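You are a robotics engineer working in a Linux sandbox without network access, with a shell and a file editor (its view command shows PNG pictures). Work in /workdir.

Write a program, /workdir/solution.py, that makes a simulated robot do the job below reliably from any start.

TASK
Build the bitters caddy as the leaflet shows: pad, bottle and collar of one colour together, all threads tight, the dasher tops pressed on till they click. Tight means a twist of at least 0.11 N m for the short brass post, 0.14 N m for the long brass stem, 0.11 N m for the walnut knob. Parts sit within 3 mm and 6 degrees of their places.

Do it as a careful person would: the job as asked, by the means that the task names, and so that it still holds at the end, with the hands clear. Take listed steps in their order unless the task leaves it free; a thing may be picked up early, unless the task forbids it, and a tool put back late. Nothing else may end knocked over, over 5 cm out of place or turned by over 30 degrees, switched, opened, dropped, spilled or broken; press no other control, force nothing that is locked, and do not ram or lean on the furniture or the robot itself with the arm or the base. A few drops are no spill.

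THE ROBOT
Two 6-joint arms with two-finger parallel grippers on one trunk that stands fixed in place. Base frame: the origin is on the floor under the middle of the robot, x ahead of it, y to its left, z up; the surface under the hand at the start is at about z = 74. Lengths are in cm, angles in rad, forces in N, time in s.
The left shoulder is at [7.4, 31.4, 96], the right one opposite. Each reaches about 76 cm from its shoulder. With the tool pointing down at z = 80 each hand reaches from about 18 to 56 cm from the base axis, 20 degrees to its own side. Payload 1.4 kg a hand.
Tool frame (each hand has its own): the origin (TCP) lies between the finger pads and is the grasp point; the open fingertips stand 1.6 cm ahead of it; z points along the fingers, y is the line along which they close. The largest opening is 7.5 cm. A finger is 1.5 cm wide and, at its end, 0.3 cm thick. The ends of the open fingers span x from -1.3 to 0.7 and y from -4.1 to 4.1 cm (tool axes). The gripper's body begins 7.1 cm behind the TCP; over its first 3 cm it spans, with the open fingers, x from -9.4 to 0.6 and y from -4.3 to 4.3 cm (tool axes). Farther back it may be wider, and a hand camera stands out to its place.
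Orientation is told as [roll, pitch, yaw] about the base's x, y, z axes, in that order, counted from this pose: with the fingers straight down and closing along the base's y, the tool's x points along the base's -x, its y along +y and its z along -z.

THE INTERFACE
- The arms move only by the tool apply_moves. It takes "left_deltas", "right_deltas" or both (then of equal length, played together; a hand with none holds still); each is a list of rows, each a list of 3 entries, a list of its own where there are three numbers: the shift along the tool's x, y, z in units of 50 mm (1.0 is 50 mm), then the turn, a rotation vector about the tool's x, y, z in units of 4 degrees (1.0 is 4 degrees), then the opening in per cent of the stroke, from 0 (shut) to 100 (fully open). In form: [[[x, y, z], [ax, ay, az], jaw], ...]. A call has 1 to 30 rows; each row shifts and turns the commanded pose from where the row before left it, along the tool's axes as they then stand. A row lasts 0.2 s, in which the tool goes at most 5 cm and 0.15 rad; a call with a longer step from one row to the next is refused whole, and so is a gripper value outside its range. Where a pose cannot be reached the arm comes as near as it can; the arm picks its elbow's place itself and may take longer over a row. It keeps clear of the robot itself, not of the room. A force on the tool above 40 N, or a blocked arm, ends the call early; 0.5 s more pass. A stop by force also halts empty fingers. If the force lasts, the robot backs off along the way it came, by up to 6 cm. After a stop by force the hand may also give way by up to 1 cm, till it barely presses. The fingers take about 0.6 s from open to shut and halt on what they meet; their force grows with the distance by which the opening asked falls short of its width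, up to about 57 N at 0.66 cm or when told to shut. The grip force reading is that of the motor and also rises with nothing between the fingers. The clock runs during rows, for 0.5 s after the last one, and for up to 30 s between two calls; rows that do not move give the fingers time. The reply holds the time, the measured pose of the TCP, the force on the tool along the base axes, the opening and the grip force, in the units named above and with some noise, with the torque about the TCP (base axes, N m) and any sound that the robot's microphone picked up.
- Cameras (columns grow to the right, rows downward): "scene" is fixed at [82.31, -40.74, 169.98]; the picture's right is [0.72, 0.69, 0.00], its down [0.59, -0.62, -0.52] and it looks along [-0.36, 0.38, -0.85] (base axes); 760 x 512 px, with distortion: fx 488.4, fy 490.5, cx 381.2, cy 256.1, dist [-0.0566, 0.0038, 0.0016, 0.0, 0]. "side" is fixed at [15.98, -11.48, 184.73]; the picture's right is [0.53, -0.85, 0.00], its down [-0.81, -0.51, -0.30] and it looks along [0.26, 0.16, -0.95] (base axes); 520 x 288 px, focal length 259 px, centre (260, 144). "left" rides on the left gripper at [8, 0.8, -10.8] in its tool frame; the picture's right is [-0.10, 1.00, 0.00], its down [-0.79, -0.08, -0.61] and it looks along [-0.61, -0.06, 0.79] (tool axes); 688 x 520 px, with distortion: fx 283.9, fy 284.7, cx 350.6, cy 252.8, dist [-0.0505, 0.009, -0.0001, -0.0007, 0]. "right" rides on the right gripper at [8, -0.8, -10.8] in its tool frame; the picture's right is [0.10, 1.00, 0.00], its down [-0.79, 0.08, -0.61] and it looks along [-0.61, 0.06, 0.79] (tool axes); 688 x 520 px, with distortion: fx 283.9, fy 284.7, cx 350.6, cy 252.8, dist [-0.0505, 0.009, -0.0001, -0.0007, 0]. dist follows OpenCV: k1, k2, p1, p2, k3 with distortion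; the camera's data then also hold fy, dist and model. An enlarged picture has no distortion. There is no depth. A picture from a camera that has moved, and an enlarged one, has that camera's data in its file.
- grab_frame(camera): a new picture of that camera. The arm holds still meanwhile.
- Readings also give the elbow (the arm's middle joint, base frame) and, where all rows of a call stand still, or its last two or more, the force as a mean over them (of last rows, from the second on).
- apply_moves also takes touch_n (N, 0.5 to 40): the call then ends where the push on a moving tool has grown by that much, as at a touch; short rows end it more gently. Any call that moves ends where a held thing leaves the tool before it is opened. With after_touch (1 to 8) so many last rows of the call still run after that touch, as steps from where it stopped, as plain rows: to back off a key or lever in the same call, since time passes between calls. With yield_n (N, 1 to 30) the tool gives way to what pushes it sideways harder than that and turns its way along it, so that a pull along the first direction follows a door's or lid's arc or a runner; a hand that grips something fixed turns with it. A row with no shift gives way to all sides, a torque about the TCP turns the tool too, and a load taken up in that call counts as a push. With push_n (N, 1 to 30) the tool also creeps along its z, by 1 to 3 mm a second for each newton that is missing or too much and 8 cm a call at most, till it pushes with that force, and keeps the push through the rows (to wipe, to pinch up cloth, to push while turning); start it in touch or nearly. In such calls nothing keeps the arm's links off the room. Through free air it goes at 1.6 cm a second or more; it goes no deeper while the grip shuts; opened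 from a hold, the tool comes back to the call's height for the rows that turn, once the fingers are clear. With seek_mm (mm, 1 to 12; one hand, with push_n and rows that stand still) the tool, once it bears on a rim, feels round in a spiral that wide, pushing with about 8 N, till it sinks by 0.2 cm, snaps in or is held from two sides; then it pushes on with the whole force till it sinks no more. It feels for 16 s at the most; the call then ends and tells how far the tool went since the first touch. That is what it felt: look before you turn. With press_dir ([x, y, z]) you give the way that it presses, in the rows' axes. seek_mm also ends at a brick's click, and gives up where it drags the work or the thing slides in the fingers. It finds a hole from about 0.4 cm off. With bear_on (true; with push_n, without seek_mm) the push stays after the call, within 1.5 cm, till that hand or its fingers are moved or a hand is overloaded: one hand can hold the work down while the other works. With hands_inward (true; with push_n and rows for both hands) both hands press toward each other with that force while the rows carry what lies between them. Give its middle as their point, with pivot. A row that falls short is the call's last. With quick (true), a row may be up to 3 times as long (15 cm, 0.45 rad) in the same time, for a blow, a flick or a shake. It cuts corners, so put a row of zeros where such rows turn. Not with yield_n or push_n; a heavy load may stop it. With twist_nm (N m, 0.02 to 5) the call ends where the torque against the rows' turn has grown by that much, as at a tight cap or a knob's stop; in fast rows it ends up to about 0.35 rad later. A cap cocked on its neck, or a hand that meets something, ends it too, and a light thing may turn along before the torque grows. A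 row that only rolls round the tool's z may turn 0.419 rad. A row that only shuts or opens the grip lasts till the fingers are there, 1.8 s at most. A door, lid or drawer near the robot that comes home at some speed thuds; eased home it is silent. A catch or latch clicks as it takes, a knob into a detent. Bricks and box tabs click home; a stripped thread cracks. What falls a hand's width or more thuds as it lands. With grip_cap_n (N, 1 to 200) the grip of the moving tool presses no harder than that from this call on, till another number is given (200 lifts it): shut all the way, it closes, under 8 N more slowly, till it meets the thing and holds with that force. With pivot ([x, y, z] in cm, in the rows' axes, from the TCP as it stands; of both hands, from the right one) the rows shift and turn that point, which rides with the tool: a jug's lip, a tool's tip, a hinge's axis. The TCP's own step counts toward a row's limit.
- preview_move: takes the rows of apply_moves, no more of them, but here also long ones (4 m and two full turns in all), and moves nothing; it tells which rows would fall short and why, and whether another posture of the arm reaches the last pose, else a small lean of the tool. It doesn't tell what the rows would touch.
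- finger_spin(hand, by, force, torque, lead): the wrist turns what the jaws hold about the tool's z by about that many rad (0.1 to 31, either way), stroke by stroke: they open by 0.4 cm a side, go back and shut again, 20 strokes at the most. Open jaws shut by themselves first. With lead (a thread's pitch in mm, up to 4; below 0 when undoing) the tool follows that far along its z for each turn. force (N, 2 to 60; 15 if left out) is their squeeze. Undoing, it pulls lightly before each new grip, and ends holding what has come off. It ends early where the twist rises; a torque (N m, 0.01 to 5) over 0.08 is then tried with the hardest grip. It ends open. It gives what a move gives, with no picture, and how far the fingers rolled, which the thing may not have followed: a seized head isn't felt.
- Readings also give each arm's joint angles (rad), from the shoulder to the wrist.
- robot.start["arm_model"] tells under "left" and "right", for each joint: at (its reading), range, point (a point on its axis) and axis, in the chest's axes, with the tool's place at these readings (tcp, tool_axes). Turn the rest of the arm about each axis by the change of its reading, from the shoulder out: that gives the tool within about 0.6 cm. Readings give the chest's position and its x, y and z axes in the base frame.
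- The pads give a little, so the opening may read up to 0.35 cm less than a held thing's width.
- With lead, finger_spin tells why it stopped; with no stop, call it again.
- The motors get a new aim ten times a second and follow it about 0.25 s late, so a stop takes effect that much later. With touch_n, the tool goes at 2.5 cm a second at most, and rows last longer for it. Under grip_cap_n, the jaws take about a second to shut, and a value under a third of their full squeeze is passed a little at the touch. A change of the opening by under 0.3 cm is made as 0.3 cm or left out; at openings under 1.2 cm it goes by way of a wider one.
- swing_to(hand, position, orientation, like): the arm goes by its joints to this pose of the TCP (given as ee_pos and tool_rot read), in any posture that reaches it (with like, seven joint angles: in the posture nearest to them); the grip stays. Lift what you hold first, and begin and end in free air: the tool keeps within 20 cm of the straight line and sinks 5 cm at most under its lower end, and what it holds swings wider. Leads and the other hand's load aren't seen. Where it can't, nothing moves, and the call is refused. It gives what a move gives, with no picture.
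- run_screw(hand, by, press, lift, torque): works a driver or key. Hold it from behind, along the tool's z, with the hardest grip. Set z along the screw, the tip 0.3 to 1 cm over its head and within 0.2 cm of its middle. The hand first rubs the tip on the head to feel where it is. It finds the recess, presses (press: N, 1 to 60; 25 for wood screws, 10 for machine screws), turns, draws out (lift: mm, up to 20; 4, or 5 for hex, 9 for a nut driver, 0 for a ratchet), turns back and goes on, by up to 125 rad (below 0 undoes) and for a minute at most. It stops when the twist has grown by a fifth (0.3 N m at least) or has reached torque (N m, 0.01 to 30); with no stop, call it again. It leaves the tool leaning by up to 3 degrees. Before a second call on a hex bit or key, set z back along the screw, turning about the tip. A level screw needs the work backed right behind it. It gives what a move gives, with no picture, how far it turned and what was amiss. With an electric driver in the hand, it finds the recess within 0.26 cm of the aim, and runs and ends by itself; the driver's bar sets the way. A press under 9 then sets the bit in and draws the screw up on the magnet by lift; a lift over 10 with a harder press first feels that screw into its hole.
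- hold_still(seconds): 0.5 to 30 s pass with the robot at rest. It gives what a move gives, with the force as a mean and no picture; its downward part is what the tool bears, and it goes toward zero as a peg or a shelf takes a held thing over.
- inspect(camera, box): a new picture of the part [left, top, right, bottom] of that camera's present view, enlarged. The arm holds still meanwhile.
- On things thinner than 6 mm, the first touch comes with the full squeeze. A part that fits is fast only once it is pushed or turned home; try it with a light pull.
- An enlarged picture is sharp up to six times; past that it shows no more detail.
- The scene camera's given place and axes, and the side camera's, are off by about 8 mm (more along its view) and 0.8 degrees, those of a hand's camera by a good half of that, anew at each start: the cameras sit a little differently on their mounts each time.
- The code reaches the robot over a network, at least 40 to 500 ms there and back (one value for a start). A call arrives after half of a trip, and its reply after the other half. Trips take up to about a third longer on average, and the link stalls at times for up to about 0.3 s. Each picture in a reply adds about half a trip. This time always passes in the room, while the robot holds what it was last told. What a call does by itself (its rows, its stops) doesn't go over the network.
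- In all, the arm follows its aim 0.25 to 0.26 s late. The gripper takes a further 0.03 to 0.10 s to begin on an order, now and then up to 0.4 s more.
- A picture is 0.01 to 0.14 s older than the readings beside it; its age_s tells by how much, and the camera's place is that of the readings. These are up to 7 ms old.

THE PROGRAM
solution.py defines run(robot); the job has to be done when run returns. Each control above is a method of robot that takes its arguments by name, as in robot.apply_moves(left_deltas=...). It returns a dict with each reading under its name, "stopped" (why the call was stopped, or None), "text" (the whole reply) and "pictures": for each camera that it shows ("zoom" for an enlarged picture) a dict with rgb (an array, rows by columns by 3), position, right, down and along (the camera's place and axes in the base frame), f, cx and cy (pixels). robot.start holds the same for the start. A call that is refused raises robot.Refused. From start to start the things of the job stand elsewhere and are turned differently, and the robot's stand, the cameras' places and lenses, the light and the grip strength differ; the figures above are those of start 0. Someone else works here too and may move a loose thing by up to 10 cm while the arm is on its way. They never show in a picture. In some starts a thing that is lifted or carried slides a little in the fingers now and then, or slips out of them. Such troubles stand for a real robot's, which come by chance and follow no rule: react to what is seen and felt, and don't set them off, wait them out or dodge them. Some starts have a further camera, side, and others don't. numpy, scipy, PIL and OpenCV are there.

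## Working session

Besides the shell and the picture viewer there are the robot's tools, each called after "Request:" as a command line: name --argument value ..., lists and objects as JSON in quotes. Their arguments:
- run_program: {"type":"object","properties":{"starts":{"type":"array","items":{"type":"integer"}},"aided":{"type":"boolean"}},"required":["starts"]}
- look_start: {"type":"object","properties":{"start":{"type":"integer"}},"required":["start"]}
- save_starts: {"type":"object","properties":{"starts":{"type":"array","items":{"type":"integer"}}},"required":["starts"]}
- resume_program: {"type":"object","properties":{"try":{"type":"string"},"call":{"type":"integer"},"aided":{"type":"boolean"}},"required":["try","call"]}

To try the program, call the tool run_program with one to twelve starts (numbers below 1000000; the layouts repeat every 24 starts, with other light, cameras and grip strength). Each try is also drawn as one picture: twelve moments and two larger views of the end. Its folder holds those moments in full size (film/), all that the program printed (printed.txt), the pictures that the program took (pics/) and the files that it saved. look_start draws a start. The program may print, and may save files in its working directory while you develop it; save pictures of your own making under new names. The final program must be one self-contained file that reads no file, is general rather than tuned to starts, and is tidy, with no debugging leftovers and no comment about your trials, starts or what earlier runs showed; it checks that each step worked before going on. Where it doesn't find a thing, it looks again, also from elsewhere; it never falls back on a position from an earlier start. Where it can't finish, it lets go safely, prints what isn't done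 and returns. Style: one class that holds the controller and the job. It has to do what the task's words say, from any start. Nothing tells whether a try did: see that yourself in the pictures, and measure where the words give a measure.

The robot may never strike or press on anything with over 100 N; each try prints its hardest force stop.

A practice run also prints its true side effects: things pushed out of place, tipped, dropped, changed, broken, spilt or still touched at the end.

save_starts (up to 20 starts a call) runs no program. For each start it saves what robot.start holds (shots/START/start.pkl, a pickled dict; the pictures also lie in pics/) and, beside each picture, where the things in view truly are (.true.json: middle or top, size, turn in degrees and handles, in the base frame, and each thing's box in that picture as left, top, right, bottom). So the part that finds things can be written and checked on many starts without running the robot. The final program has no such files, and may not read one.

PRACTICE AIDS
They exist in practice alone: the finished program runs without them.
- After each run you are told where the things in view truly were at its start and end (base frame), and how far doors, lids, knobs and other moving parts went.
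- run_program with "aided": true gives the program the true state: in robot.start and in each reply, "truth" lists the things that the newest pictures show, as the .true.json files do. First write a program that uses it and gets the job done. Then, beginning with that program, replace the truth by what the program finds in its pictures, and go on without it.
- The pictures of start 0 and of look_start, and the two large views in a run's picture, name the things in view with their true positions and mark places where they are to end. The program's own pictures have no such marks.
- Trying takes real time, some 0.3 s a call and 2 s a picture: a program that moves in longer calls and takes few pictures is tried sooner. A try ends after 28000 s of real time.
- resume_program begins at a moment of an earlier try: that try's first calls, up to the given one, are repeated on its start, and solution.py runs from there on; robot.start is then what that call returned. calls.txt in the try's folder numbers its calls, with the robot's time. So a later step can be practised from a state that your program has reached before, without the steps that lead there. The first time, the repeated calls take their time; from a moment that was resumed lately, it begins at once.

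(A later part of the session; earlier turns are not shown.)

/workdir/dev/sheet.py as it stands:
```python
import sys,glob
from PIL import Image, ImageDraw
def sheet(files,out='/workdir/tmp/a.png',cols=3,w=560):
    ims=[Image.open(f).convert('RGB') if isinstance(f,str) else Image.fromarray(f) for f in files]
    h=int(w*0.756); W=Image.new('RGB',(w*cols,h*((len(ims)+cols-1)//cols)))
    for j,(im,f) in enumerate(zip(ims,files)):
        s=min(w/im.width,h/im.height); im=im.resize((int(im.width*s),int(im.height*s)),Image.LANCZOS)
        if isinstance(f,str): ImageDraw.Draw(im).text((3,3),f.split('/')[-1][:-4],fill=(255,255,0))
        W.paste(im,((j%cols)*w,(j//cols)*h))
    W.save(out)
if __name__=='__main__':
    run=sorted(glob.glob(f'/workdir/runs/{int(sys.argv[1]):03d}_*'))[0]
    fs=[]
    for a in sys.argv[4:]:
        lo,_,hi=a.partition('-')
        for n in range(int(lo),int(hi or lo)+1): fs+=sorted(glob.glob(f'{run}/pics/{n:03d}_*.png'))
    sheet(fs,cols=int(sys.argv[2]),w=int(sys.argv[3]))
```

```bash
mkdir -p /workdir/src; cd /workdir/src; cat > 10_geometry.py <<'E'
"""Builds the bitters caddy with two soft arms, guided by their hand cameras.

Lengths are in cm, angles in rad, and a pose is a 4 x 4 matrix. Every part is a solid model whose
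edges are fitted to the pictures. The same models tell what hides what, and what would touch what.
"""
import itertools
from functools import lru_cache
from types import SimpleNamespace as Record

import cv2
import numpy as np
from numpy.linalg import inv, norm
from scipy.optimize import least_squares
from scipy.spatial import ConvexHull
from scipy.spatial.transform import Rotation

X, Y, Z = np.eye(3)
FINGERS_DOWN = np.diag([-1.0, 1.0, -1.0, 1.0])


def pose(at=(0, 0, 0), turn=(0, 0, 0)):
    """The pose, or poses, with this origin and rotation vector."""
    at, turn = np.broadcast_arrays(np.array(at, float), np.array(turn, float))
    result = np.tile(np.eye(4), at.shape[:-1] + (1, 1))
    result[..., :3, 3] = at
    result[..., :3, :3] = Rotation.from_rotvec(turn.reshape(-1, 3).copy()).as_matrix().reshape(at.shape + (3,))
    return result


def spin(axis, angles):
    return pose(turn=np.multiply.outer(angles, axis))


def moved(frame, points):
    return np.asarray(points, float) @ frame[..., :3, :3].swapaxes(-1, -2) + frame[..., None, :3, 3]


def difference(start, end):
    """Shift and rotation vector, along the outer axes, that lead from one pose to another."""
    turn = end[..., :3, :3] @ start[..., :3, :3].swapaxes(-1, -2)
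    shift = end[..., :3, 3] - start[..., :3, 3]
    return np.concatenate([shift, Rotation.from_matrix(turn.reshape(-1, 3, 3)).as_rotvec().reshape(shift.shape)], -1)


def grid(*axes):
    return np.array(list(itertools.product(*axes)), float)


def lathe(*profile, at=(0, 0), sides=48):
    """Corners of a convex round piece, from its (radius, height) pairs."""
    angles = np.arange(sides) * 2 * np.pi / sides
    return np.array([(at[0] + r * np.cos(a), at[1] + r * np.sin(a), z) for r, z in profile for a in angles])


def along_edges(starts, ends, count):
    """Evenly spread points on a set of edges, and the edges' directions there."""
    lengths = norm(ends - starts, axis=1)
    total = np.cumsum(lengths)
    marks = (np.arange(count) + 0.5) * total[-1] / count
    which = np.searchsorted(total, marks)
    ways = (ends - starts)[which] / lengths[which, None]
    return ends[which] - ways * (total[which] - marks)[:, None], ways


def solid(pieces, holes=()):
    """A model made of convex pieces less convex holes, each given by its corners."""
    planes, edges = [], []
    for number, corners in enumerate([*pieces, *holes]):
        hull = ConvexHull(corners)
        planes.append(np.unique(hull.equations.round(6), axis=0))
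        face, corner = np.nonzero(hull.neighbors > np.arange(len(hull.neighbors))[:, None])
        found = np.stack([corners[hull.simplices[face, corner - 1]], corners[hull.simplices[face, corner - 2]],
                          hull.equations[face, :3], hull.equations[hull.neighbors[face, corner], :3]], 1)
        flatness = (found[:, 2] * found[:, 3]).sum(1)
        edges.append(found[flatness < (0.99999 if number < len(pieces) else 0.8)])
    skin = np.vstack(edges[:len(pieces)])
    cloud = np.vstack([along_edges(skin[:, 0], skin[:, 1], 233)[0], *(p[::1 + len(p) // 24] for p in pieces)])
    middle = (cloud.min(0) + cloud.max(0)) / 2
    return Record(pieces=planes[:len(pieces)], holes=planes[len(pieces):], edges=np.vstack(edges), cloud=cloud,
                  middle=middle, radius=norm(cloud - middle, axis=1).max(), height=cloud[:, 2].max())


def hidden(shape, points, eye):
    """Which points the shape hides from the eye, all in the shape's own frame."""
    def inside(planes, margin):
        depth = points @ planes[:, :3].T + planes[:, 3] + margin
        rate = (eye - points) @ planes[:, :3].T + 1e-12
        return (np.where(rate < 0, -depth / rate, 0).max(1).clip(0), np.where(rate > 0, -depth / rate, 1).min(1))

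    gaps = [inside(planes, -0.02) for planes in shape.holes]
    result = np.zeros(len(points), bool)
    for planes in shape.pieces:
        enter, leave = inside(planes, 0.015)
        blocked = enter < leave
        for begin, end in gaps:
            blocked &= (begin > enter) | (end < leave)
        result |= blocked
    return result


def outside(shape, points):
    """About how far the points lie outside the shape, leaving its holes out of account."""
    return np.min([(points @ planes[:, :3].T + planes[:, 3]).max(-1) for planes in shape.pieces], 0)


def project(shot, points):
    local = (points - shot.pose[:3, 3]) @ shot.pose[:3, :3]
    flat = local[..., :2] / local[..., 2:].clip(0.1)
    square = (flat ** 2).sum(-1, keepdims=True).clip(0, 4)
    k1, k2, p1, p2, _ = shot.dist
    flat = flat * (1 + k1 * square + k2 * square ** 2 + 2 * (flat @ [p2, p1])[..., None]) + square * [p2, p1]
    return flat * shot.focus + shot.centre


def sample(image, pixels):
    pixels = np.asarray(pixels, np.float32).reshape(len(pixels), -1, 2)
    return cv2.remap(image, pixels, None, cv2.INTER_LINEAR, borderMode=cv2.BORDER_CONSTANT)

E
cat > ../tmp/fitdev.py <<'E'
exec(open('/workdir/src/10_geometry.py').read())
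import pickle,sys
sys.path.insert(0,'/workdir/dev')
from sheet import sheet
np.set_printoptions(precision=3, suppress=True, linewidth=200)
def mkshot(pic,T=None,off=.5):
    if T is None:
        T=pose(pic['position'],Rotation.from_matrix(np.c_[pic['right'],pic['down'],pic['along']]).as_rotvec())
    return Record(rgb=pic['rgb'],image=cv2.GaussianBlur(pic['rgb'].astype(np.float32),(0,0),.7),pose=T,dist=pic.get('dist',np.zeros(5)),focus=np.array([pic['f'],pic.get('fy',pic['f'])]),centre=np.array([pic['cx'],pic['cy']])-off)
def outline(shot,shape,T,count,others=()):
    eye=moved(inv(T),[shot.pose[:3,3]])[0]
    a,b,n1,n2=shape.edges.transpose(1,0,2)
    keep=(((eye-a)*n1).sum(1)*((eye-a)*n2).sum(1)<0)|((n1*n2).sum(1)<.9)
    P,W=along_edges(a[keep],b[keep],count)
    ok=~hidden(shape,P,eye)
    uv=project(shot,moved(T,P)); t=project(shot,moved(T,P+.01*W))-uv; n=t[:,::-1]*[1,-1]/norm(t,axis=1)[:,None]
    ok&=((uv>4)&(uv<np.array(shot.image.shape[1::-1])-5)).all(1)
    return P[ok],uv[ok],n[ok]
def search(shot,uv,n,reach):
    t=np.arange(-reach-1,reach+1.01,.5); P=uv[:,None]+t[:,None]*n[:,None]; tg=(n[:,::-1]*[1,-1])[:,None]
    S=sum(sample(shot.image,P+o*tg) for o in(-3,-1.5,0,1.5,3))/5
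    G=norm(S[:,2:]-S[:,:-2],axis=2); t=t[1:-1]
    pk=(G[:,1:-1]>=G[:,2:])&(G[:,1:-1]>=G[:,:-2]); W=(G/(G+8))[:,1:-1]*pk*np.exp(-.5*(t[1:-1]/reach/.8)**2); i=W.argmax(1)+1; k=np.arange(len(uv))
    a,b,c=G[k,i-1],G[k,i],G[k,i+1]
    return t[i]+.25*np.clip((a-c)/np.minimum(a-2*b+c,-1e-6),-1,1),b*(W.max(1)>0)
def draw(shot,shape,T,gamma=.6,count=700):
    im=cv2.resize((255*(shot.rgb/255.)**gamma).astype(np.uint8),None,fx=2,fy=2,interpolation=cv2.INTER_CUBIC)
    for u in outline(shot,shape,T,count)[1]: cv2.circle(im,tuple(np.round((u*2+.5)*16).astype(int)),20,(255,0,255),-1,cv2.LINE_AA,4)
    return im
def bundle(shots,make,place,x0,sig,reaches=(8,5,3,2,1.5,1.5),count=900,eps=1e-3,verbose=True):
    """make(x,i)->shape ; place(x,i)->pose ; parameters x with prior sig"""
    from scipy.spatial import cKDTree
    x=np.array(x0,float); x0=x.copy(); sig=np.array(sig,float)
    for reach in reaches:
        obs=[]
        for i,s in enumerate(shots):
            P,uv,n=outline(s,make(x,i),place(x,i),count); off,g=search(s,uv,n,reach); obs.append((P,uv,n,off,g/(g+8)*(g>3)))
        Jm=[]
        for j in range(len(x)):
            d=min(eps,sig[j]); y=x.copy(); y[j]+=d; col=[]
            for i,(s,(P,uv,n,off,w)) in enumerate(zip(shots,obs)):
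                sh=make(y,i)
                if sh is make(x,i): Q=P
                else:
                    a,b=sh.edges[:,0],sh.edges[:,1]; e=b-a; tt=(((P[:,None]-a)*e).sum(2)/(e*e).sum(1)).clip(0,1); C=a+tt[...,None]*e
                    Q=C[np.arange(len(P)),norm(C-P[:,None],axis=2).argmin(1)]
                col.append(((project(s,moved(place(y,i),Q))-uv)*n).sum(1)/d)
            Jm.append(np.concatenate(col))
        Jm=np.array(Jm).T; off=np.concatenate([o[3] for o in obs]); w0=np.concatenate([o[4] for o in obs]); dx=np.zeros(len(x))
        for it in range(8):
            w=w0/(1+((off-Jm@dx)/max(.4,reach/4))**2)
            H=Jm.T@(w[:,None]*Jm)+np.diag(sig**-2.); dx=np.linalg.solve(H,Jm.T@(w*off)-(x-x0)/sig**2)
        x+=dx
    if verbose: print('support',[round(float(((abs(o[3])<.7)&(o[4]>.3)).mean()),2) for o in obs])
    return x,np.sqrt(np.diag(inv(H)))
E
cat > ../tmp/fing2.py <<'E'
exec(open('/workdir/tmp/fitdev.py').read())
F=pickle.load(open('/workdir/tmp/fing.pkl','rb'))
shots=[mkshot(p,pose(C,Rotation.from_matrix(R).as_rotvec())) for p,C,R,w in F]; W=[f[3] for f in F]; print(W,shots[0].pose)
@lru_cache(None)
def hand(w,xb,sl,t0,zk,tk,tb,sf):
    def sec(z,t): return grid([.7+sf*(1.6-z),xb-sl*(1.6-z)],[w/2,w/2+t],[z])
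    A=np.vstack([sec(1.6,t0),sec(zk,tk)]);B=np.vstack([sec(zk,tk),sec(-4.,tb)])
    return solid([A,B,A*[1,-1,1],B*[1,-1,1]])
# triangulate hand-picked features first
pts={'tipL':[(172,156),(238,161),(294,166)],'tipR':[(496,183),(432,178),(377,174)],'inL':[(175,188),(238,190),None],'inR':[(485,216),(424,208),None],'outL':[None,(181,230),(248,235)],'outR':[(555,255),(483,250),(419,245)]}
for k,v in pts.items():
    s=-1 if k[-1]=='L' else 1
    r=least_squares(lambda x:np.concatenate([project(sh,x+s*w/2*Y)-u for sh,w,u in zip(shots,W,v) if u]),[0,0,0.]); print(k,r.x,abs(r.fun).max())
E
cd ..; python3 tmp/fing2.py
```

```text
[7.5, 4.5, 1.9] [[  0.098  -0.786  -0.61    8.008]
 [  0.995   0.077   0.06   -0.814]
 [ -0.     -0.613   0.79  -10.736]
 [  0.      0.      0.      1.   ]]
tipL [ 0.24  -0.25   1.578] 0.33710128814132645
tipR [ 0.278 -0.23   1.492] 0.5065980101242644
inL [-0.669 -0.263  1.668] 1.5481015339272233
inR [-0.644 -0.262  1.505] 1.5512852689767556
outL [ 0.266 -0.987 -1.123] 0.060088088509871795
outR [ 0.236  0.532 -0.983] 0.425622337671939
```

```bash
cd /workdir; cat >> tmp/fing2.py <<'E'
x0=[.44,.24,.05,0,0,0, -.2,.8,.25,-1.05,.76,2.5,0]
sig=[1,1,1,.01,.01,.01,.3,.3,.2,.3,.3,1,.02]
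x,s=bundle(shots,lambda x,i:hand(W[i],*x[6:]),lambda x,i:pose(-x[:3],x[3:6]),x0,sig,reaches=(14,10,8,5,3,2,1.5,1.5))
print(x,s)
sheet([draw(shots[i],hand(W[i],*x[6:]),pose(-x[:3],x[3:6])) for i in (0,2)],cols=2,w=900)
res=[]
for st in range(24):
    S=pickle.load(open(f'shots/{st}/start.pkl','rb'))
    for h in('left','right'):
        T=pose(S[h+'_ee_pos'],Rotation.from_euler('xyz',S[h+'_tool_rot']).as_rotvec())@FINGERS_DOWN
        sh=mkshot(S['pictures'][h]); sh.pose=inv(T)@sh.pose; m=hand(7.51,*x[6:])
        P,uv,n=outline(sh,m,np.eye(4),200); best=max(grid(np.arange(-1.4,1.5,.1),np.arange(-1.4,1.5,.1)),key=lambda d:(sample(sh.image,uv+d*20+n*1.5)-sample(sh.image,uv+d*20-n*1.5)).__abs__().clip(0,20).sum())
        y0=np.r_[sh.pose[:3,:2]@best*.7,0,0,0]
        y,_=bundle([sh],lambda y,i:m,lambda y,i:pose(y[:3],y[3:]),y0,[1,1,1,.01,.01,.01],reaches=(8,5,3,2,1.5),count=400,verbose=False); res.append(y)
res=np.array(res); print(np.median(res,0),res.std(0)); print(np.median(res[::2],0),np.median(res[1::2],0)); print(res[:10])
E
python3 tmp/fing2.py | tail -18
```

```text
inL [-0.669 -0.263  1.668] 1.5481015339272233
inR [-0.644 -0.262  1.505] 1.5512852689767556
outL [ 0.266 -0.987 -1.123] 0.060088088509871795
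outR [ 0.236  0.532 -0.983] 0.425622337671939
support [0.26, 0.24, 0.28]
[ 0.408  0.209  0.047  0.01   0.003  0.016 -0.632  0.686  0.29  -0.708  0.681  2.148 -0.02 ] [0.01  0.002 0.015 0.001 0.004 0.001 0.033 0.008 0.009 0.029 0.012 0.018 0.005]
[-0.099  0.103 -0.005 -0.     0.005  0.   ] [0.291 0.307 0.187 0.007 0.005 0.005]
[-0.202  0.082  0.007 -0.002  0.006  0.   ] [-0.034  0.133 -0.026  0.003  0.005  0.001]
[[-0.426 -0.114 -0.182 -0.001  0.005 -0.002]
 [ 0.248 -0.663  0.441 -0.001 -0.001 -0.002]
 [ 0.029 -0.134  0.016  0.002  0.006 -0.004]
 [-0.017 -0.221 -0.148  0.006  0.002  0.   ]
 [-0.329  0.005  0.152  0.002 -0.006  0.004]
 [-0.226 -0.075 -0.195  0.005  0.005  0.003]
 [-0.405  0.214 -0.11  -0.004 -0.    -0.002]
 [-0.633  0.191  0.405  0.003  0.007  0.002]
 [-0.284 -0.338 -0.004 -0.015  0.007  0.011]
 [-0.185  0.112 -0.116  0.     0.011  0.   ]]
```

View /workdir/tmp/a.png

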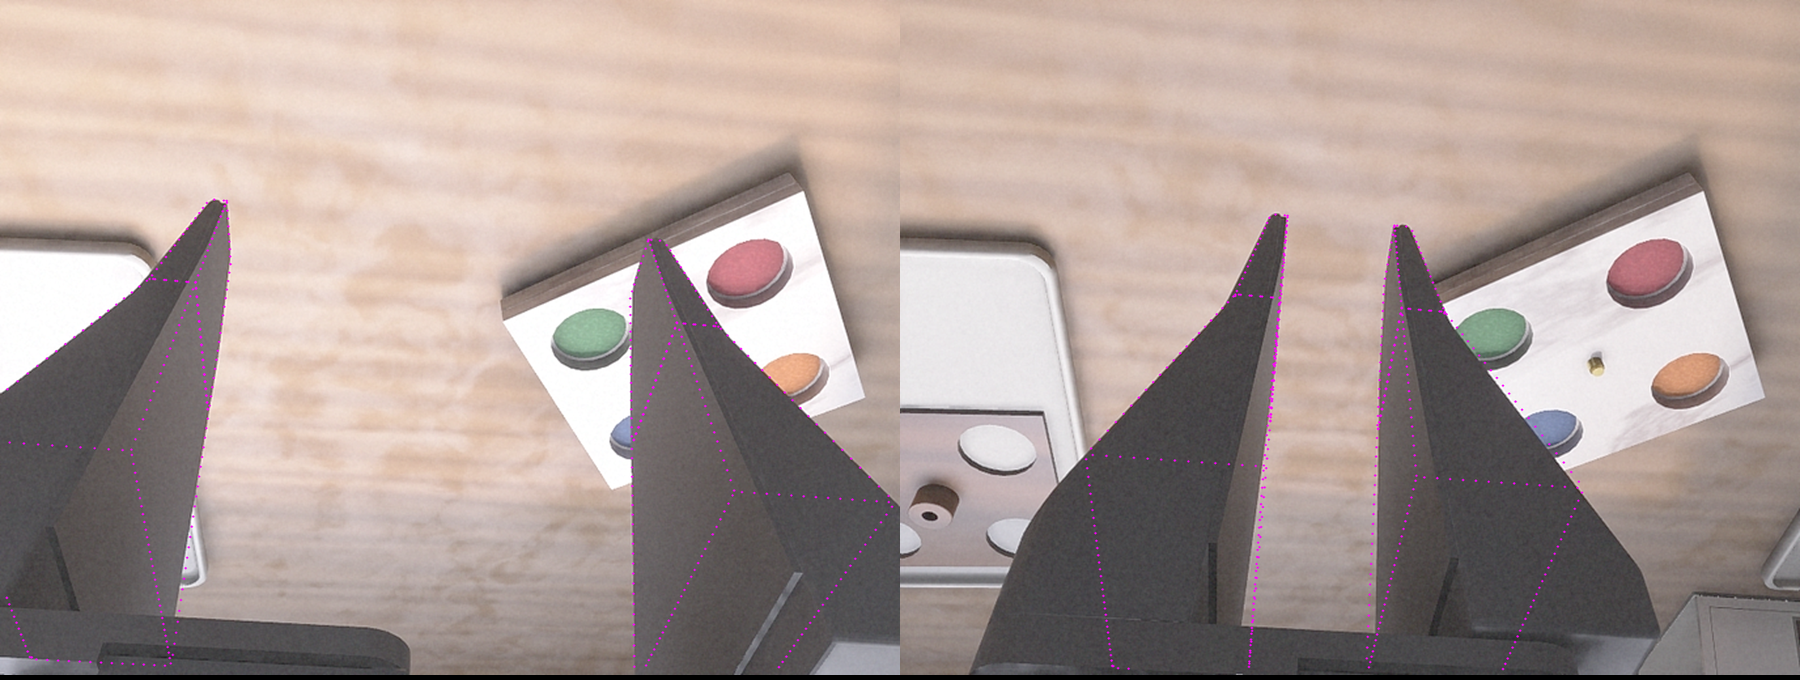

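```bash
cd /workdir/src; python3 - <<'E'
s=open('10_geometry.py').read()
a=s.index('def project('); b=s.index('def sample(')
s=s[:a]+'''def project(shot, points):
    local = (points - shot.pose[:3, 3]) @ shot.pose[:3, :3]
    return local[..., :2] / local[..., 2:].clip(0.1) * shot.focus + shot.centre


'''+s[b:]
s+='''
def kinematics(chain, joints):
    """The tool's pose and Jacobian for one or many sets of joint angles."""
    angles = (np.asarray(joints) - chain.rest)[..., None, None]
    links = np.eye(4) + np.sin(angles) * chain.twists + (1 - np.cos(angles)) * (chain.twists @ chain.twists)
    frames = list(itertools.accumulate(np.moveaxis(links, -3, 0), np.matmul, initial=chain.foot))
    tool = frames[-1] @ chain.tool
    lines = np.stack(frames[1:], -3)[..., :3, :] @ chain.lines
    sweep = np.cross(lines[..., 0], tool[..., None, :3, 3] - lines[..., 1])
    return tool, np.concatenate([sweep, lines[..., 0]], -1).swapaxes(-1, -2)


def joints_for(chain, tools, joints, limits=(-9, 9)):
    """Joint angles for one or many tool poses, found from a guess, and whether they get there."""
    scale = np.array([1, 1, 1, 15, 15, 15])
    for _ in range(25):
        now, jacobian = kinematics(chain, joints)
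        miss, jacobian = difference(now, tools) * scale, jacobian * scale[:, None]
        if abs(miss).max() < 1e-4:
            break
        step = np.linalg.solve(jacobian.swapaxes(-1, -2) @ jacobian + 0.3 * np.eye(6),
                               jacobian.swapaxes(-1, -2) @ miss[..., None])[..., 0]
        joints = np.clip(joints + step / np.maximum(1, abs(step).max(-1, keepdims=True) / 0.4), *limits)
    return joints, norm(miss, axis=-1) < 0.02


def aimed(point, heading, lean, spot):
    """Tool poses that bring a spot of the tool to a point, leaning outward along a heading."""
    return pose(point) @ spin(Z, heading) @ spin(-Y, lean) @ FINGERS_DOWN @ pose(-np.asarray(spot))

'''
open('10_geometry.py','w').write(s)
E
cat > 20_models.py <<'E'

TABLE, TRAY = 74.0, 74.5
POCKETS = {"blue": (-4.1, 4.1), "green": (4.1, 4.1), "red": (4.1, -4.1), "orange": (-4.1, -4.1)}
HUES = {"blue": (220, 25, 0.4), "green": (135, 35, 0.27), "red": (347, 17, 0.43), "orange": (24, 12, 0.6),
        "brass": (46, 14, 0.35)}
SHAPES = {
    "base": solid([grid([-7.5, 7.5], [-7.5, 7.5], [0, 2]), lathe((0.3, 2), (0.3, 2.8))],
                  [lathe((2.1, 1.35), (2.1, 2), at=at) for at in POCKETS.values()]),
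    "plate": solid([grid([-7, 7], [-7, 7], [0, 0.4]), lathe((1, 0.4), (1, 1.8))],
                   [lathe((0.37, 0), (0.37, 1.8))] + [lathe((2.1, 0), (2.1, 0.4), at=at) for at in POCKETS.values()]),
    "post": solid([lathe((0.93, 0), (0.93, 3.6)), lathe((0.3, 3.6), (0.3, 6.1), (0.22, 6.2))]),
    "stem": solid([lathe((0.93, 0), (0.93, 7)), lathe((0.3, 7), (0.3, 7.7), (0.22, 7.8))]),
    "knob": solid([lathe((1.6, 0), *((0.9 + 0.7 * np.cos(a), 1.9 + 0.7 * np.sin(a))
                                     for a in np.linspace(0, np.pi / 2, 7)))]),
    "bottle": solid([lathe((1.9, 0), (1.9, 7.2), (1.3, 8.6)), lathe((0.88, 8.6), (0.88, 10.8))],
                    [lathe((0.5, 9), (0.5, 10.8))]),
    "collar": solid([lathe((1.65, 0), (1.65, 1.1))], [lathe((1, 0), (1, 1.1))]),
    "dasher": solid([lathe((1.25, 0), (1.25, 1.4), (0.35, 1.9)), lathe((0.35, 1.9), (0.22, 3))]),
}


@lru_cache(maxsize=None)
def hand_shape(width, tips_only=False):
    """The gripper in its tool frame, at this opening."""
    levels = [grid([0.65, -0.3 - 0.78 * (1.6 - z)], [width / 2, width / 2 + thick], [z])
              for z, thick in ((1.6, 0.28), (-1.05, 0.76), (-4, 2.2), (-7.1, 2.5))]
    fingers = [np.vstack(pair) * [1, side, 1] for side in (1, -1) for pair in (levels[:2], levels[1:])]
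    if tips_only:
        return solid(fingers[::2])
    camera = np.vstack([grid([6.5, 9.5], [-2.3, 2.3], [-9.5, -13.5]), grid([0], [-1.5, 1.5], [-13, -16])])
    shape = solid([*fingers, grid([-9.4, 0.65], [-4.3, 4.3], [-7.1, -26]), camera])
    shape.without_camera = Record(pieces=shape.pieces[:-1], holes=[], middle=shape.middle, radius=shape.radius)
    return shape


JOINTS = [0, 1, 3, 4, 5, 6]
PLAY = np.array([5, 12, 12, 9, 4, 7]) * 1e-3          # how far friction lets each joint lag behind its aim
STIFFNESS = np.array([80, 80, 80, 25, 10, 10]) * 100  # N cm per rad
STROKE = 7.5

E
cat > 30_arm.py <<'E'

class CaddyBuilder:
    """The arms' controller, their sight, and the job."""

    def __init__(self, robot):
        self.robot = robot
        self.reply = robot.start
        self.left, self.right = self.arms = self.new_arm("left", 1), self.new_arm("right", -1)
        self.parts = []
        self.base = None

    # ---- Arms ----

    def new_arm(self, name, side):
        start = self.robot.start
        model = {key: np.array(value, float) for key, value in start["arm_model"][name].items()}
        axes = model["axis"][JOINTS] / norm(model["axis"][JOINTS], axis=1, keepdims=True)
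        points = model["point"][JOINTS]
        twists = np.zeros((6, 4, 4))
        twists[:, :3, :3] = np.cross(np.eye(3), axes[:, None])
        twists[:, :3, 3] = np.cross(points, axes)
        read = Record(rest=model["at"][JOINTS], twists=twists, foot=pose(start["chest position"]),
                      lines=np.stack([np.c_[axes, np.zeros(6)], np.c_[points, np.ones(6)]], -1),
                      tool=pose(model["tcp"], Rotation.from_matrix(model["tool_axes"].T).as_rotvec()))
        limits = model["range"][JOINTS].T + [[0.08], [-0.08]]
        limits[0, 2] = 0.6  # the elbow stays bent
        picture = start["pictures"][name]
        arm = Record(name=name, side=side, read=read, true=read, limits=limits, lens=dict(picture, rgb=None),
                     size=picture["rgb"].shape[1::-1], shoulder=points[0] + start["chest position"],
                     command=self.read_pose(name), joints=read.rest, goal=read.rest, play=np.zeros(6),
                     bias=np.zeros(6), opening=STROKE, width=STROKE, held=None, views=[])
        arm.mount = arm.read_mount = inv(arm.command) @ self.camera_pose(picture)
        return arm

    def read_pose(self, name):
        turn = Rotation.from_euler("xyz", self.reply[name + "_tool_rot"]).as_rotvec()
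        return pose(self.reply[name + "_ee_pos"], turn) @ FINGERS_DOWN

    def note(self, reply):
        self.reply = reply
        for arm in self.arms:
            guess = np.array(reply[arm.name + "_joint angles"])[JOINTS]
            arm.joints = joints_for(arm.read, self.read_pose(arm.name), guess)[0]
            arm.width = reply[arm.name + "_grip_width"]

    @staticmethod
    def tool(arm):
        """Where the tool truly is, as far as the calibration tells."""
        return kinematics(arm.true, arm.joints)[0]

    def reach(self, arm, tools, guess=None):
        if guess is None:
            way = tools[..., :2, 3] - arm.shoulder[:2]
            guess = np.tile([0, 0.5, 1.5, 0.9, np.pi / 2, 0], way.shape[:-1] + (1,))
            guess[..., 0] = np.arctan2(way[..., 1], way[..., 0]) * arm.read.lines[0, 2, 0]
        return joints_for(arm.true, tools, guess, arm.limits)

    def send(self, arm, aims, **options):
        """Leads the commanded pose through these joint angles, one row each."""
        tools = kinematics(arm.read, np.array(aims))[0]
        for first in range(0, len(tools), 30):
            ends = tools[first:first + 30]
            steps = difference(np.eye(4), inv([arm.command, *ends[:-1]]) @ ends)
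            rows = [[list(step[:3] / 5), list(step[3:] / np.radians(4)), 100 * arm.opening / STROKE]
                    for step in steps.round(7)]
            self.note(self.robot.apply_moves(**{arm.name + "_deltas": rows}, **options))
            arm.command = ends[-1]

    def follow(self, arm, path, force=(0, 0, 0), **options):
        """Moves along joint angles, aiming ahead by the friction's lag and by the force wanted at the end."""
        push = kinematics(arm.true, path[-1])[1][:3].T @ force / STIFFNESS
        aims = []
        for number, goal in enumerate(path, 1):
            arm.play = np.clip(arm.play + 6 * (goal - arm.goal), -PLAY, PLAY)
            arm.goal = goal
            aims.append(goal + arm.play + arm.bias + push * number / len(path))
        self.send(arm, aims, **options)

    @staticmethod
    def eased(arm, corners, speed):
        """Rows of joint angles through the corners, with a soft start and end."""
        dense = np.vstack([np.linspace(a, b, 9)[:-1] for a, b in zip(corners, corners[1:])] + [corners[-1]])
        tools = kinematics(arm.read, dense)[0]
        steps = difference(tools[:-1], tools[1:])
        efforts = np.max([norm(steps[:, :3], axis=1) / 4.2, norm(steps[:, 3:], axis=1) / 0.125,
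                          abs(np.diff(dense, axis=0)).max(1) / 0.16], 0)
        marks = np.r_[0, np.cumsum(efforts + 1e-9)]
        count = int(1.5 * marks[-1] / speed) + 2
        times = np.arange(1, count + 1) / count
        return np.array([np.interp((3 - 2 * times) * times ** 2 * marks[-1], marks, joint) for joint in dense.T]).T

    def line(self, arm, tool, speed=0.4, **options):
        """Moves the tool straight to a pose."""
        start = kinematics(arm.true, arm.goal)[0]
        steps = np.linspace(0, difference(start, tool), 7)
        tools = pose(start[:3, 3] + steps[:, :3], steps[:, 3:]) @ pose(-start[:3, 3]) @ start
        corners = self.reach(arm, tools, np.tile(arm.goal, (7, 1)))[0]
        self.follow(arm, self.eased(arm, corners, speed), **options)

    def settle(self, arm, tolerance, spot=(0, 0, 1.6), tries=6):
        """Works a spot of the tool onto its goal, in free air."""
        for _ in range(tries):
            miss = (moved(kinematics(arm.true, arm.goal)[0], [spot]) - moved(self.tool(arm), [spot]))[0]
            if norm(miss * [1, 1, 0.5]) < tolerance:
                return True
            lag = arm.goal - arm.joints
            play = np.clip(arm.play + 6 * lag, -PLAY, PLAY)
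            arm.bias += lag * np.clip(play * np.sign(lag) / PLAY, 0, 0.8)
            arm.play = play
            self.follow(arm, [arm.goal] * 2)
        return False

    def grip(self, arm, opening, force=200):
        arm.opening = min(opening, STROKE)
        still = [[0, 0, 0], [0, 0, 0], 100 * arm.opening / STROKE]
        self.note(self.robot.apply_moves(**{arm.name + "_deltas": [still] * 2}, grip_cap_n=force))

    def clearance(self, shape, frames, things, floor=TRAY):
        """For each of the shape's poses, about its distance from the things and the floor."""
        clouds = moved(frames, shape.cloud)
        least = np.minimum(clouds[..., 2].min(1) - floor, 3)
        for thing in things:
            near = norm(clouds - moved(thing.pose, [thing.shape.middle]), axis=2).min(1) < thing.shape.radius + 6
            if near.any():
                least[near] = np.min([least[near], outside(thing.shape, moved(inv(thing.pose), clouds[near])).min(1),
                                      outside(shape, moved(inv(frames[near]) @ thing.pose, thing.shape.cloud)).min(1)], 0)
        return least

    def obstacles(self, arm, *ignored):
        """All that stands about, with the other hand and its load."""
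        other = self.right if arm is self.left else self.left
        if other.held:
            other.held.pose = self.tool(other) @ other.grasp
        hand = Record(shape=hand_shape(round(other.width * 2) / 2), pose=self.tool(other))
        return [hand] + [part for part in self.parts if all(part is not one for one in (arm.held, *ignored))]

    def travel(self, arm, goal):
        """Goes to these joint angles by the lowest arch that keeps hand and load clear."""
        things = self.obstacles(arm)
        ways = []
        for rise, fall in sorted(grid(*[[0, 0.1, 0.22, 0.4]] * 2).tolist(), key=sum):
            raised = np.clip([arm.goal, goal] + np.outer([rise, fall], [0, -1, 0, 1, 0, 0]), *arm.limits)
            path = self.eased(arm, [arm.goal, *raised, goal], 1)
            tools = kinematics(arm.true, np.vstack([arm.goal, self.eased(arm, [arm.goal, *raised, goal], 0.6)]))[0]
            room = self.clearance(hand_shape(round(arm.width * 2) / 2), tools, things)
            if arm.held:
                room = np.minimum(room, self.clearance(arm.held.shape, tools @ arm.grasp, things))
            wanted = np.minimum(2, np.min([room[end] + 0.3 * norm(tools[:, :3, 3] - tools[end, :3, 3], axis=1)
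                                           for end in (0, -1)], 0) - 0.1)
            ways.append(((room - wanted).min(), path))
            if ways[-1][0] >= 0:
                break
        self.follow(arm, max(ways, key=lambda way: way[0])[1])

    def park(self, arm):
        self.travel(arm, self.reach(arm, aimed([24, 42 * arm.side, 99], 0.6 * arm.side, 0, Z))[0])

E
cat > 40_sight.py <<'E'
    # ---- Sight ----

    @staticmethod
    def camera_pose(picture):
        axes = np.column_stack([picture["right"], picture["down"], picture["along"]])
        return pose(picture["position"], Rotation.from_matrix(axes).as_rotvec())

    def look(self, arm, points, margin):
        """An enlarged picture of these points, with a margin in cm, from the hand's camera."""
        lens = Record(pose=self.tool(arm) @ arm.mount, focus=arm.lens["f"], centre=[arm.lens["cx"], arm.lens["cy"]])
        pixels = project(lens, points)
        border = margin * lens.focus / norm(points.mean(0) - lens.pose[:3, 3])
        half = np.array(arm.size) * np.clip(((np.ptp(pixels, axis=0) / 2 + border) / arm.size).max(), 1 / 12, 0.5)
        middle = np.clip((pixels.min(0) + pixels.max(0)) / 2, half, arm.size - half)
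        box = np.r_[middle - half, middle + half].round().astype(int).tolist()
        picture = self.robot.inspect(camera=arm.name, box=box)["pictures"]["zoom"]
        arm.joints = joints_for(arm.read, self.camera_pose(picture) @ inv(arm.read_mount), arm.joints)[0]
        return Record(pose=self.tool(arm) @ arm.mount, focus=picture["f"], rgb=picture["rgb"], arm=arm,
                      centre=np.array([picture["cx"], picture["cy"]]) - 0.5, fields={},
                      image=cv2.GaussianBlur(picture["rgb"].astype(np.float32), (0, 0), 0.8),
                      hand=Record(shape=hand_shape(round(arm.width, 1)).without_camera, pose=self.tool(arm)))

    @staticmethod
    def tinted(shot, colour):
        hue, spread, saturation = HUES[colour]
        hsv = cv2.cvtColor(shot.image / 255, cv2.COLOR_RGB2HSV)
        return (abs((hsv[..., 0] - hue + 180) % 360 - 180) < spread) & (hsv[..., 1] > saturation) & (hsv[..., 2] > 0.1)

    @staticmethod
    def outline(shot, shape, frame, count, covers=()):
        """Points on the shape's edges that the picture should show, their pixels and the normals there."""
        eye = moved(inv(frame), [shot.pose[:3, 3]])[0]
        starts, ends, one, other = shape.edges.transpose(1, 0, 2)
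        facing = ((eye - starts) * one).sum(1) > 0, ((eye - starts) * other).sum(1) > 0
        shown = (facing[0] != facing[1]) | ((one * other).sum(1) < 0.93) & (facing[0] | (len(shape.holes) > 0))
        points, ways = along_edges(starts[shown], ends[shown], count)
        seen = ~hidden(shape, points, eye)
        points, ways = moved(frame, points[seen]), ways[seen] @ frame[:3, :3].T
        pixels = project(shot, points)
        seen = ((pixels > 4) & (pixels < np.array(shot.image.shape[1::-1]) - 5)).all(1)
        for cover in covers:
            local = moved(inv(cover.pose), np.vstack([points, shot.pose[:3, 3]]))
            rays = (local[:-1] - local[-1]) / norm(local[:-1] - local[-1], axis=1, keepdims=True)
            near = seen & (norm(np.cross(rays, cover.shape.middle - local[-1]), axis=1) < cover.shape.radius)
            seen[near] = ~hidden(cover.shape, local[:-1][near], local[-1])
        normals = (project(shot, points + 0.01 * ways) - pixels)[:, ::-1] * [1, -1]
        return points[seen], pixels[seen], normals[seen] / norm(normals[seen], axis=1, keepdims=True)

    def scan(self, shot, shape, frame, shifts, step, covers=()):
        """How well the shape's outline matches the picture's edges at each of these shifts."""
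        points, _, normals = self.outline(shot, shape, frame, 200, covers)
        if len(points) < 20:
            return np.zeros(len(shifts))
        blur = max(1, round(0.6 * step * shot.focus / norm(frame[:3, 3] - shot.pose[:3, 3])))
        if blur not in shot.fields:
            smooth = cv2.GaussianBlur(shot.image, (0, 0), blur)
            slopes = (cv2.Scharr(smooth, -1, 1, 0) + 1j * cv2.Scharr(smooth, -1, 0, 1)) * blur / 32
            field = (slopes ** 2).sum(2) / ((abs(slopes) ** 2).sum(2) + 30)
            shot.fields[blur] = np.dstack([field.real, field.imag]).astype(np.float32)
        doubled = (normals @ [1, 1j]) ** 2
        found = sample(shot.fields[blur], project(shot, points + shifts[:, None]))
        return (found[..., 0] @ doubled.real + found[..., 1] @ doubled.imag) / len(points)

    @staticmethod
    def edge_offsets(shot, pixels, normals, reach):
        """How far along each normal the likeliest edge lies, and how clear it is."""
        steps = np.arange(-reach - 1, reach + 1.01, 0.5)
        lines, sideways = pixels[:, None] + steps[:, None] * normals[:, None], (normals[:, ::-1] * [1, -1])[:, None]
        levels = np.mean([sample(shot.image, lines + side * sideways) for side in (-3, -1.5, 0, 1.5, 3)], 0)
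        slopes = norm(levels[:, 2:] - levels[:, :-2], axis=2)
        before, here, after, steps = slopes[:, :-2], slopes[:, 1:-1], slopes[:, 2:], steps[2:-2]
        clear = here ** 2 / (here ** 2 + 25) * (here >= before) * (here >= after)
        best = np.arange(len(pixels)), (clear * here ** 0.3 * np.exp(-0.8 * (steps / reach) ** 2)).argmax(1)
        fine = 0.25 * (before - after)[best] / np.minimum((before - 2 * here + after)[best], -1e-6)
        return steps[best[1]] + fine.clip(-0.25, 0.25), clear[best]

    def fit(self, shot, shape, frame, doubt, covers=(), about=None, start=None, reaches=(6, 4, 2.5, 1.5)):
        """The pose at which the shape's edges lie on the picture's, and the share of them that do.

        The frame is the pose expected, and doubt its six spreads, along the axes of the frame "about".
        """
        about = pose(frame[:3, 3]) if about is None else about
        change = np.zeros(6) if start is None else difference(np.eye(4), inv(about) @ start @ inv(frame) @ about)
        firmness = np.diag(np.array(doubt, float) ** -2)
        for reach in reaches:
            now = about @ pose(change[:3], change[3:]) @ inv(about) @ frame
            points, pixels, normals = self.outline(shot, shape, now, 500, covers)
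            if len(points) < 25:
                return frame, 0
            offsets, clear = self.edge_offsets(shot, pixels, normals, reach)
            nudged = change + 1e-4 * np.eye(6)
            nudged = moved(about @ pose(nudged[:, :3], nudged[:, 3:]) @ inv(about) @ frame @ inv(now), points)
            slopes = ((project(shot, nudged) - pixels) * normals).sum(2) / 1e-4
            step = np.zeros(6)
            for softness in np.geomspace(reach, max(0.4, reach / 5), 6):
                weighted = slopes * 0.5 * clear / (1 + ((offsets - step @ slopes) / softness) ** 2)
                step = np.linalg.solve(weighted @ slopes.T + firmness, weighted @ offsets - firmness @ change)
            change += step
        share = np.mean((abs(offsets - step @ slopes) < 0.9) * clear)
        return about @ pose(change[:3], change[3:]) @ inv(about) @ frame, share

    def locate(self, shot, shape, frame, span, doubt, covers=(), about=None, plane=None):
        """Like fit, after a search up to span away: across the view, or along the two axes of a plane."""
        step = max(span / 25, 2.5 * norm(frame[:3, 3] - shot.pose[:3, 3]) / shot.focus)
        shifts = grid(*[np.arange(-span, span + step / 2, step)] * 2) @ (shot.pose[:3, :2].T if plane is None else plane)
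        scores = self.scan(shot, shape, frame, shifts, step, covers) * (1 - 0.1 * (norm(shifts, axis=1) / span) ** 2)
        return self.fit(shot, shape, frame, doubt, covers, about, pose(shifts[scores.argmax()]) @ frame)

    def viewpoint(self, arm, point, distance, heading, lean):
        """Tool poses from which the camera sees a point clear of the fingers."""
        return aimed(point, heading, lean, arm.mount[:3, 3] + distance * np.array([-0.22, 0, 0.975]))

    @staticmethod
    def bearing(arm, point):
        return np.arctan2(point[1] - arm.shoulder[1], point[0] - arm.shoulder[0])

    # ---- Calibration ----

    def sight_fingers(self, arm):
        """Finds where the camera sits on the hand from the fingertips in its picture."""
        tips = hand_shape(round(arm.width, 2), True)
        shot = self.look(arm, moved(self.tool(arm), tips.cloud), 1.5)
        seen, share = self.locate(shot, tips, shot.hand.pose, 1.3, [0.5] * 3 + [0.004] * 3)
        arm.mount = inv(seen) @ shot.pose
        return share

    def pads_in(self, shot):
        """The base's pose from its four coloured pads, or None."""
        pads = np.array([(*at, 1.4) for at in POCKETS.values()])
        spots = []
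        for colour in POCKETS:
            _, _, stats, middles = cv2.connectedComponentsWithStats(self.tinted(shot, colour).astype(np.uint8))
            spots.append([middles[n] for n in np.argsort(-stats[:, 4])[:6] if n and stats[n, 4] > 60])
        best = (1.0, None)
        for pixels in itertools.product(*spots):
            rays = np.c_[(pixels - shot.centre) / shot.focus, np.ones(4)] @ shot.pose[:3, :3].T
            flat = (shot.pose[:3, 3] + rays * (TABLE + 1.4 - shot.pose[2, 3]) / rays[:, 2:]) @ [1, 1j, 0]
            ratios = (flat - flat.mean()) / (pads @ [1, 1j, 0])
            misfit = ratios.std() / 0.2 + abs(abs(ratios.mean()) - 1) / 0.6
            if misfit < best[0]:
                best = misfit, pose([flat.mean().real, flat.mean().imag, TABLE], Z * np.angle(ratios.mean())), pixels
        if best[1] is None:
            return None
        change = least_squares(lambda x: np.r_[(project(shot, moved(best[1] @ pose(x[:3], x[3:]), pads)) - best[2]).ravel(),
                                               x[3:5] * 40], np.zeros(6)).x
        return best[1] @ pose(change[:3], change[3:])

    def sight_base(self, arm, point, distance, turn, lean, margin):
        """Looks for the empty base near a point, and keeps the view for the calibration."""
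        goal, reached = self.reach(arm, self.viewpoint(arm, point, distance, self.bearing(arm, point) + turn, lean))
        self.travel(arm, goal)
        shot = self.look(arm, point + grid([-7, 7], [-7, 7], [0]), margin)
        rough = self.pads_in(shot)
        if rough is None:
            return None
        seen, share = self.fit(shot, SHAPES["base"], rough, [2] * 3 + [0.1] * 3, [shot.hand],
                               reaches=(14, 9, 6, 4, 2.5, 1.5))
        if share < 0.3:
            return None
        arm.views.append(Record(joints=arm.joints, seen=inv(shot.pose) @ seen, stand=self.stands))
        return seen

    def calibrate(self):
        """Fits joint offsets, foot and camera of both arms, and the base's stands, to all views of the base."""
        spreads = np.r_[0.02, 0.02, 0.02, 0.06, 0.06, 0.06, 1, 1, 1, 0.008, 0.008, 0.008, 0.06, 0.06, 0.06]

        def model(arm, x):
            chain = Record(**vars(arm.read))
            chain.rest, chain.foot = chain.rest - x[:6], pose(x[6:9]) @ chain.foot
            return chain, pose(x[12:], x[9:12]) @ arm.finger_mount

        def stand(x, number):
            at_x, at_y, yaw = x[30 + 3 * number:33 + 3 * number]
            return pose([at_x, at_y, TABLE], Z * yaw)

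        def misfits(x):
            rows = [x[:30] / np.tile(spreads, 2)]
            for arm, own in zip(self.arms, (x[:15], x[15:30])):
                chain, mount = model(arm, own)
                for view in arm.views:
                    seen = kinematics(chain, view.joints)[0] @ mount @ view.seen
                    rows.append(difference(stand(x, view.stand), seen) / ([0.05] * 3 + [0.003] * 3))
            return np.concatenate(rows)

        guess = np.zeros(33 + 3 * self.stands)
        for arm in self.arms:
            for view in arm.views:
                seen = kinematics(arm.true, view.joints)[0] @ arm.mount @ view.seen
                guess[30 + 3 * view.stand:33 + 3 * view.stand] = *seen[:2, 3], np.arctan2(seen[1, 0], seen[0, 0])
        result = least_squares(misfits, guess, loss="soft_l1", f_scale=2, x_scale="jac", max_nfev=25)
        for arm, own in zip(self.arms, (result.x[:15], result.x[15:30])):
            arm.true, arm.mount = model(arm, own)
        self.base.pose = stand(result.x, self.stands)
        return result

E
cat > /workdir/dev/build.py <<'E'
import glob
def build():
    s=''.join(open(f).read() for f in sorted(glob.glob('/workdir/src/*.py')))
    return s
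if __name__=='__main__':
    open('/workdir/dev/caddy.py','w').write(build())
E
cat > /workdir/dev/harness.py <<'E'
import sys,pickle,os,time,traceback,glob
sys.path.insert(0,'/workdir/dev')
os.environ.setdefault('OMP_NUM_THREADS','1'); os.environ.setdefault('OPENBLAS_NUM_THREADS','1')
import caddy
from caddy import *
cv2.setNumThreads(1)
np.set_printoptions(precision=3, suppress=True, linewidth=200)
class Tap:
    def __init__(s,robot,n=0): s._r=robot; s.n=n; s.start=robot.start; s.Refused=robot.Refused; s.truth=robot.start.get('truth'); s.log=[]
    def __getattr__(s,k):
        f=getattr(s._r,k)
        def g(**a):
            r=f(**a); s.n+=1
            if r.get('truth'): s.truth=r['truth']
            if r.get('stopped'): print(f'[{s.n}] STOPPED',r['stopped'])
            extra=[l for l in r['text'].split('\n') if not l.startswith(('left','right','chest','time')) and l.strip()] if 'time' in r else []
            if extra and not r.get('stopped'): print(f'[{s.n}]',' | '.join(extra)[:300])
            return r
        return g
def vec(T): return np.r_[T[:3,3],np.degrees(Rotation.from_matrix(T[:3,:3]).as_rotvec())]
def dif(A,B): d=difference(A,B); return np.r_[d[:3],np.degrees(d[3:])]
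class Dev(CaddyBuilder):
    DRAW=True; KEEP=False
    def __init__(s,robot,state=None):
        if state:
            run,call=state; f=glob.glob(f'/workdir/runs/{run:03d}_*/state_{call}.pkl')[0]
            s.__dict__.update(pickle.load(open(f,'rb'))); s.robot=Tap(robot,call)
            for p in s.parts: p.shape=SHAPES[p.kind]
        else: super().__init__(Tap(robot))
        s._drawn={}
    def say(s,*a): print(f'[{s.robot.n}]',*a,flush=True)
    def mark(s,name=''):
        d={k:v for k,v in s.__dict__.items() if k not in('robot','_drawn')}; d['reply']=dict(s.reply,pictures=None)
        pickle.dump(d,open(f'state_{s.robot.n}.pkl','wb')); s.say('=====',name,f't={s.reply["time"]:.0f} cpu={time.process_time():.0f}')
    def look(s,*a,**k):
        sh=super().look(*a,**k); sh.n=s.robot.n
        pickle.dump(dict(pose=sh.pose,focus=sh.focus,centre=sh.centre,hand=sh.hand.pose,width=sh.arm.width,arm=sh.arm.name,joints=sh.arm.joints),open(f'shot_{sh.n}.pkl','wb')); return sh
    def fit(s,shot,shape,frame,doubt,covers=(),*a,**k):
        T,share=super().fit(shot,shape,frame,doubt,covers,*a,**k)
        if s.DRAW and share>.15:
            if shot.n not in s._drawn: s._drawn={shot.n:(255*(shot.rgb/255.)**.7).astype(np.uint8)}
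            im=s._drawn[shot.n]; P,uv,n=s.outline(shot,shape,T,250,covers)
            if len(uv):
                for u in uv: cv2.circle(im,tuple(np.round(u*16).astype(int).tolist()),14,(255,0,255),-1,cv2.LINE_AA,4)
                cv2.putText(im,f'{share:.2f}',tuple(np.clip(uv.min(0),15,480).astype(int).tolist()),0,.5,(255,255,0),1)
            cv2.imwrite(f'fit_{shot.n:04d}.jpg',im[...,::-1])
        return T,share
    def true(s,name): return [t for t in s.robot.truth if name in t['name']]
def load_shot(run,n):
    d=glob.glob(f'/workdir/runs/{run:03d}_*')[0] if isinstance(run,int) else run
    m=pickle.load(open(f'{d}/shot_{n}.pkl','rb')); rgb=cv2.imread(glob.glob(f'{d}/pics/{n:03d}_zoom.png')[0])[...,::-1].copy()
    return Record(pose=m['pose'],focus=m['focus'],centre=m['centre'],rgb=rgb,image=cv2.GaussianBlur(rgb.astype(np.float32),(0,0),.8),fields={},n=n,width=m['width'],joints=m['joints'],armname=m['arm'],
                  hand=Record(shape=hand_shape(round(m['width'],1)).without_camera,pose=m['hand']))
E
cat > /workdir/solution.py <<'E'
import sys; sys.path.insert(0,'/workdir/dev')
from harness import *
def run(robot):
    d=Dev(robot); d.stands=0
    for arm in d.arms:
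        d.park(d.right if arm is d.left else d.left)
        d.travel(arm,d.reach(arm,aimed([30,15*arm.side,88],-.5*arm.side,0,Z))[0])
        for w in (7.5,5,2.5,1.3):
            d.grip(arm,w); d.grip(arm,w)
            if w==5: d.say('fingers',d.sight_fingers(arm),dif(arm.read_mount,arm.mount)); arm.finger_mount=arm.mount
            for sd in (1,-1): d.look(arm,moved(d.tool(arm),grid([.65,-2.5],[sd*w/2],[1.6,-1.5])),.8); d.say('tip',w,sd)
        d.grip(arm,7.5)
        P=np.array([47,7,76.])
        seen=d.sight_base(arm,P,34,0,.25,20); d.say('base',vec(seen)); P=moved(seen,[2*Z])[0]
        if d.base is None: d.base=Record(kind='base',shape=SHAPES['base'],pose=pose([*P[:2],TABLE],Z*np.arctan2(seen[1,0],seen[0,0]))); d.parts.append(d.base)
        for k,(dist,turn,lean) in enumerate([(28,0,.1),(28,.9,.3),(28,-.9,.3),(24,0,.6),(30,1.5,0),(30,-1.5,0),(22,.4,.2),(26,-.4,.5)]):
            seen=d.sight_base(arm,P,dist,turn,lean,6 if k<2 else 3)
            if seen is None: d.say('none'); continue
            d.say('view',dif(d.base.pose,seen))
            if k==1 or k==7:
                d.right.finger_mount=getattr(d.right,'finger_mount',d.right.mount); t=time.process_time(); r=d.calibrate(); P=moved(d.base.pose,[2*Z])[0]; d.say('cal',time.process_time()-t,r.nfev,vec(d.base.pose))
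    print(r.x[:30].reshape(2,15)*np.r_[[57.3]*6,1,1,1,[57.3]*3,1,1,1]); print(r.fun[30:].reshape(-1,6)*([.5]*3+[.172]*3))
    d.mark('calibrated')
E
cd /workdir; python3 dev/build.py; python3 -c "
import sys,time; sys.path.insert(0,'dev'); t=time.time(); import harness; print(time.time()-t)"
```

```text
0.46651148796081543
```

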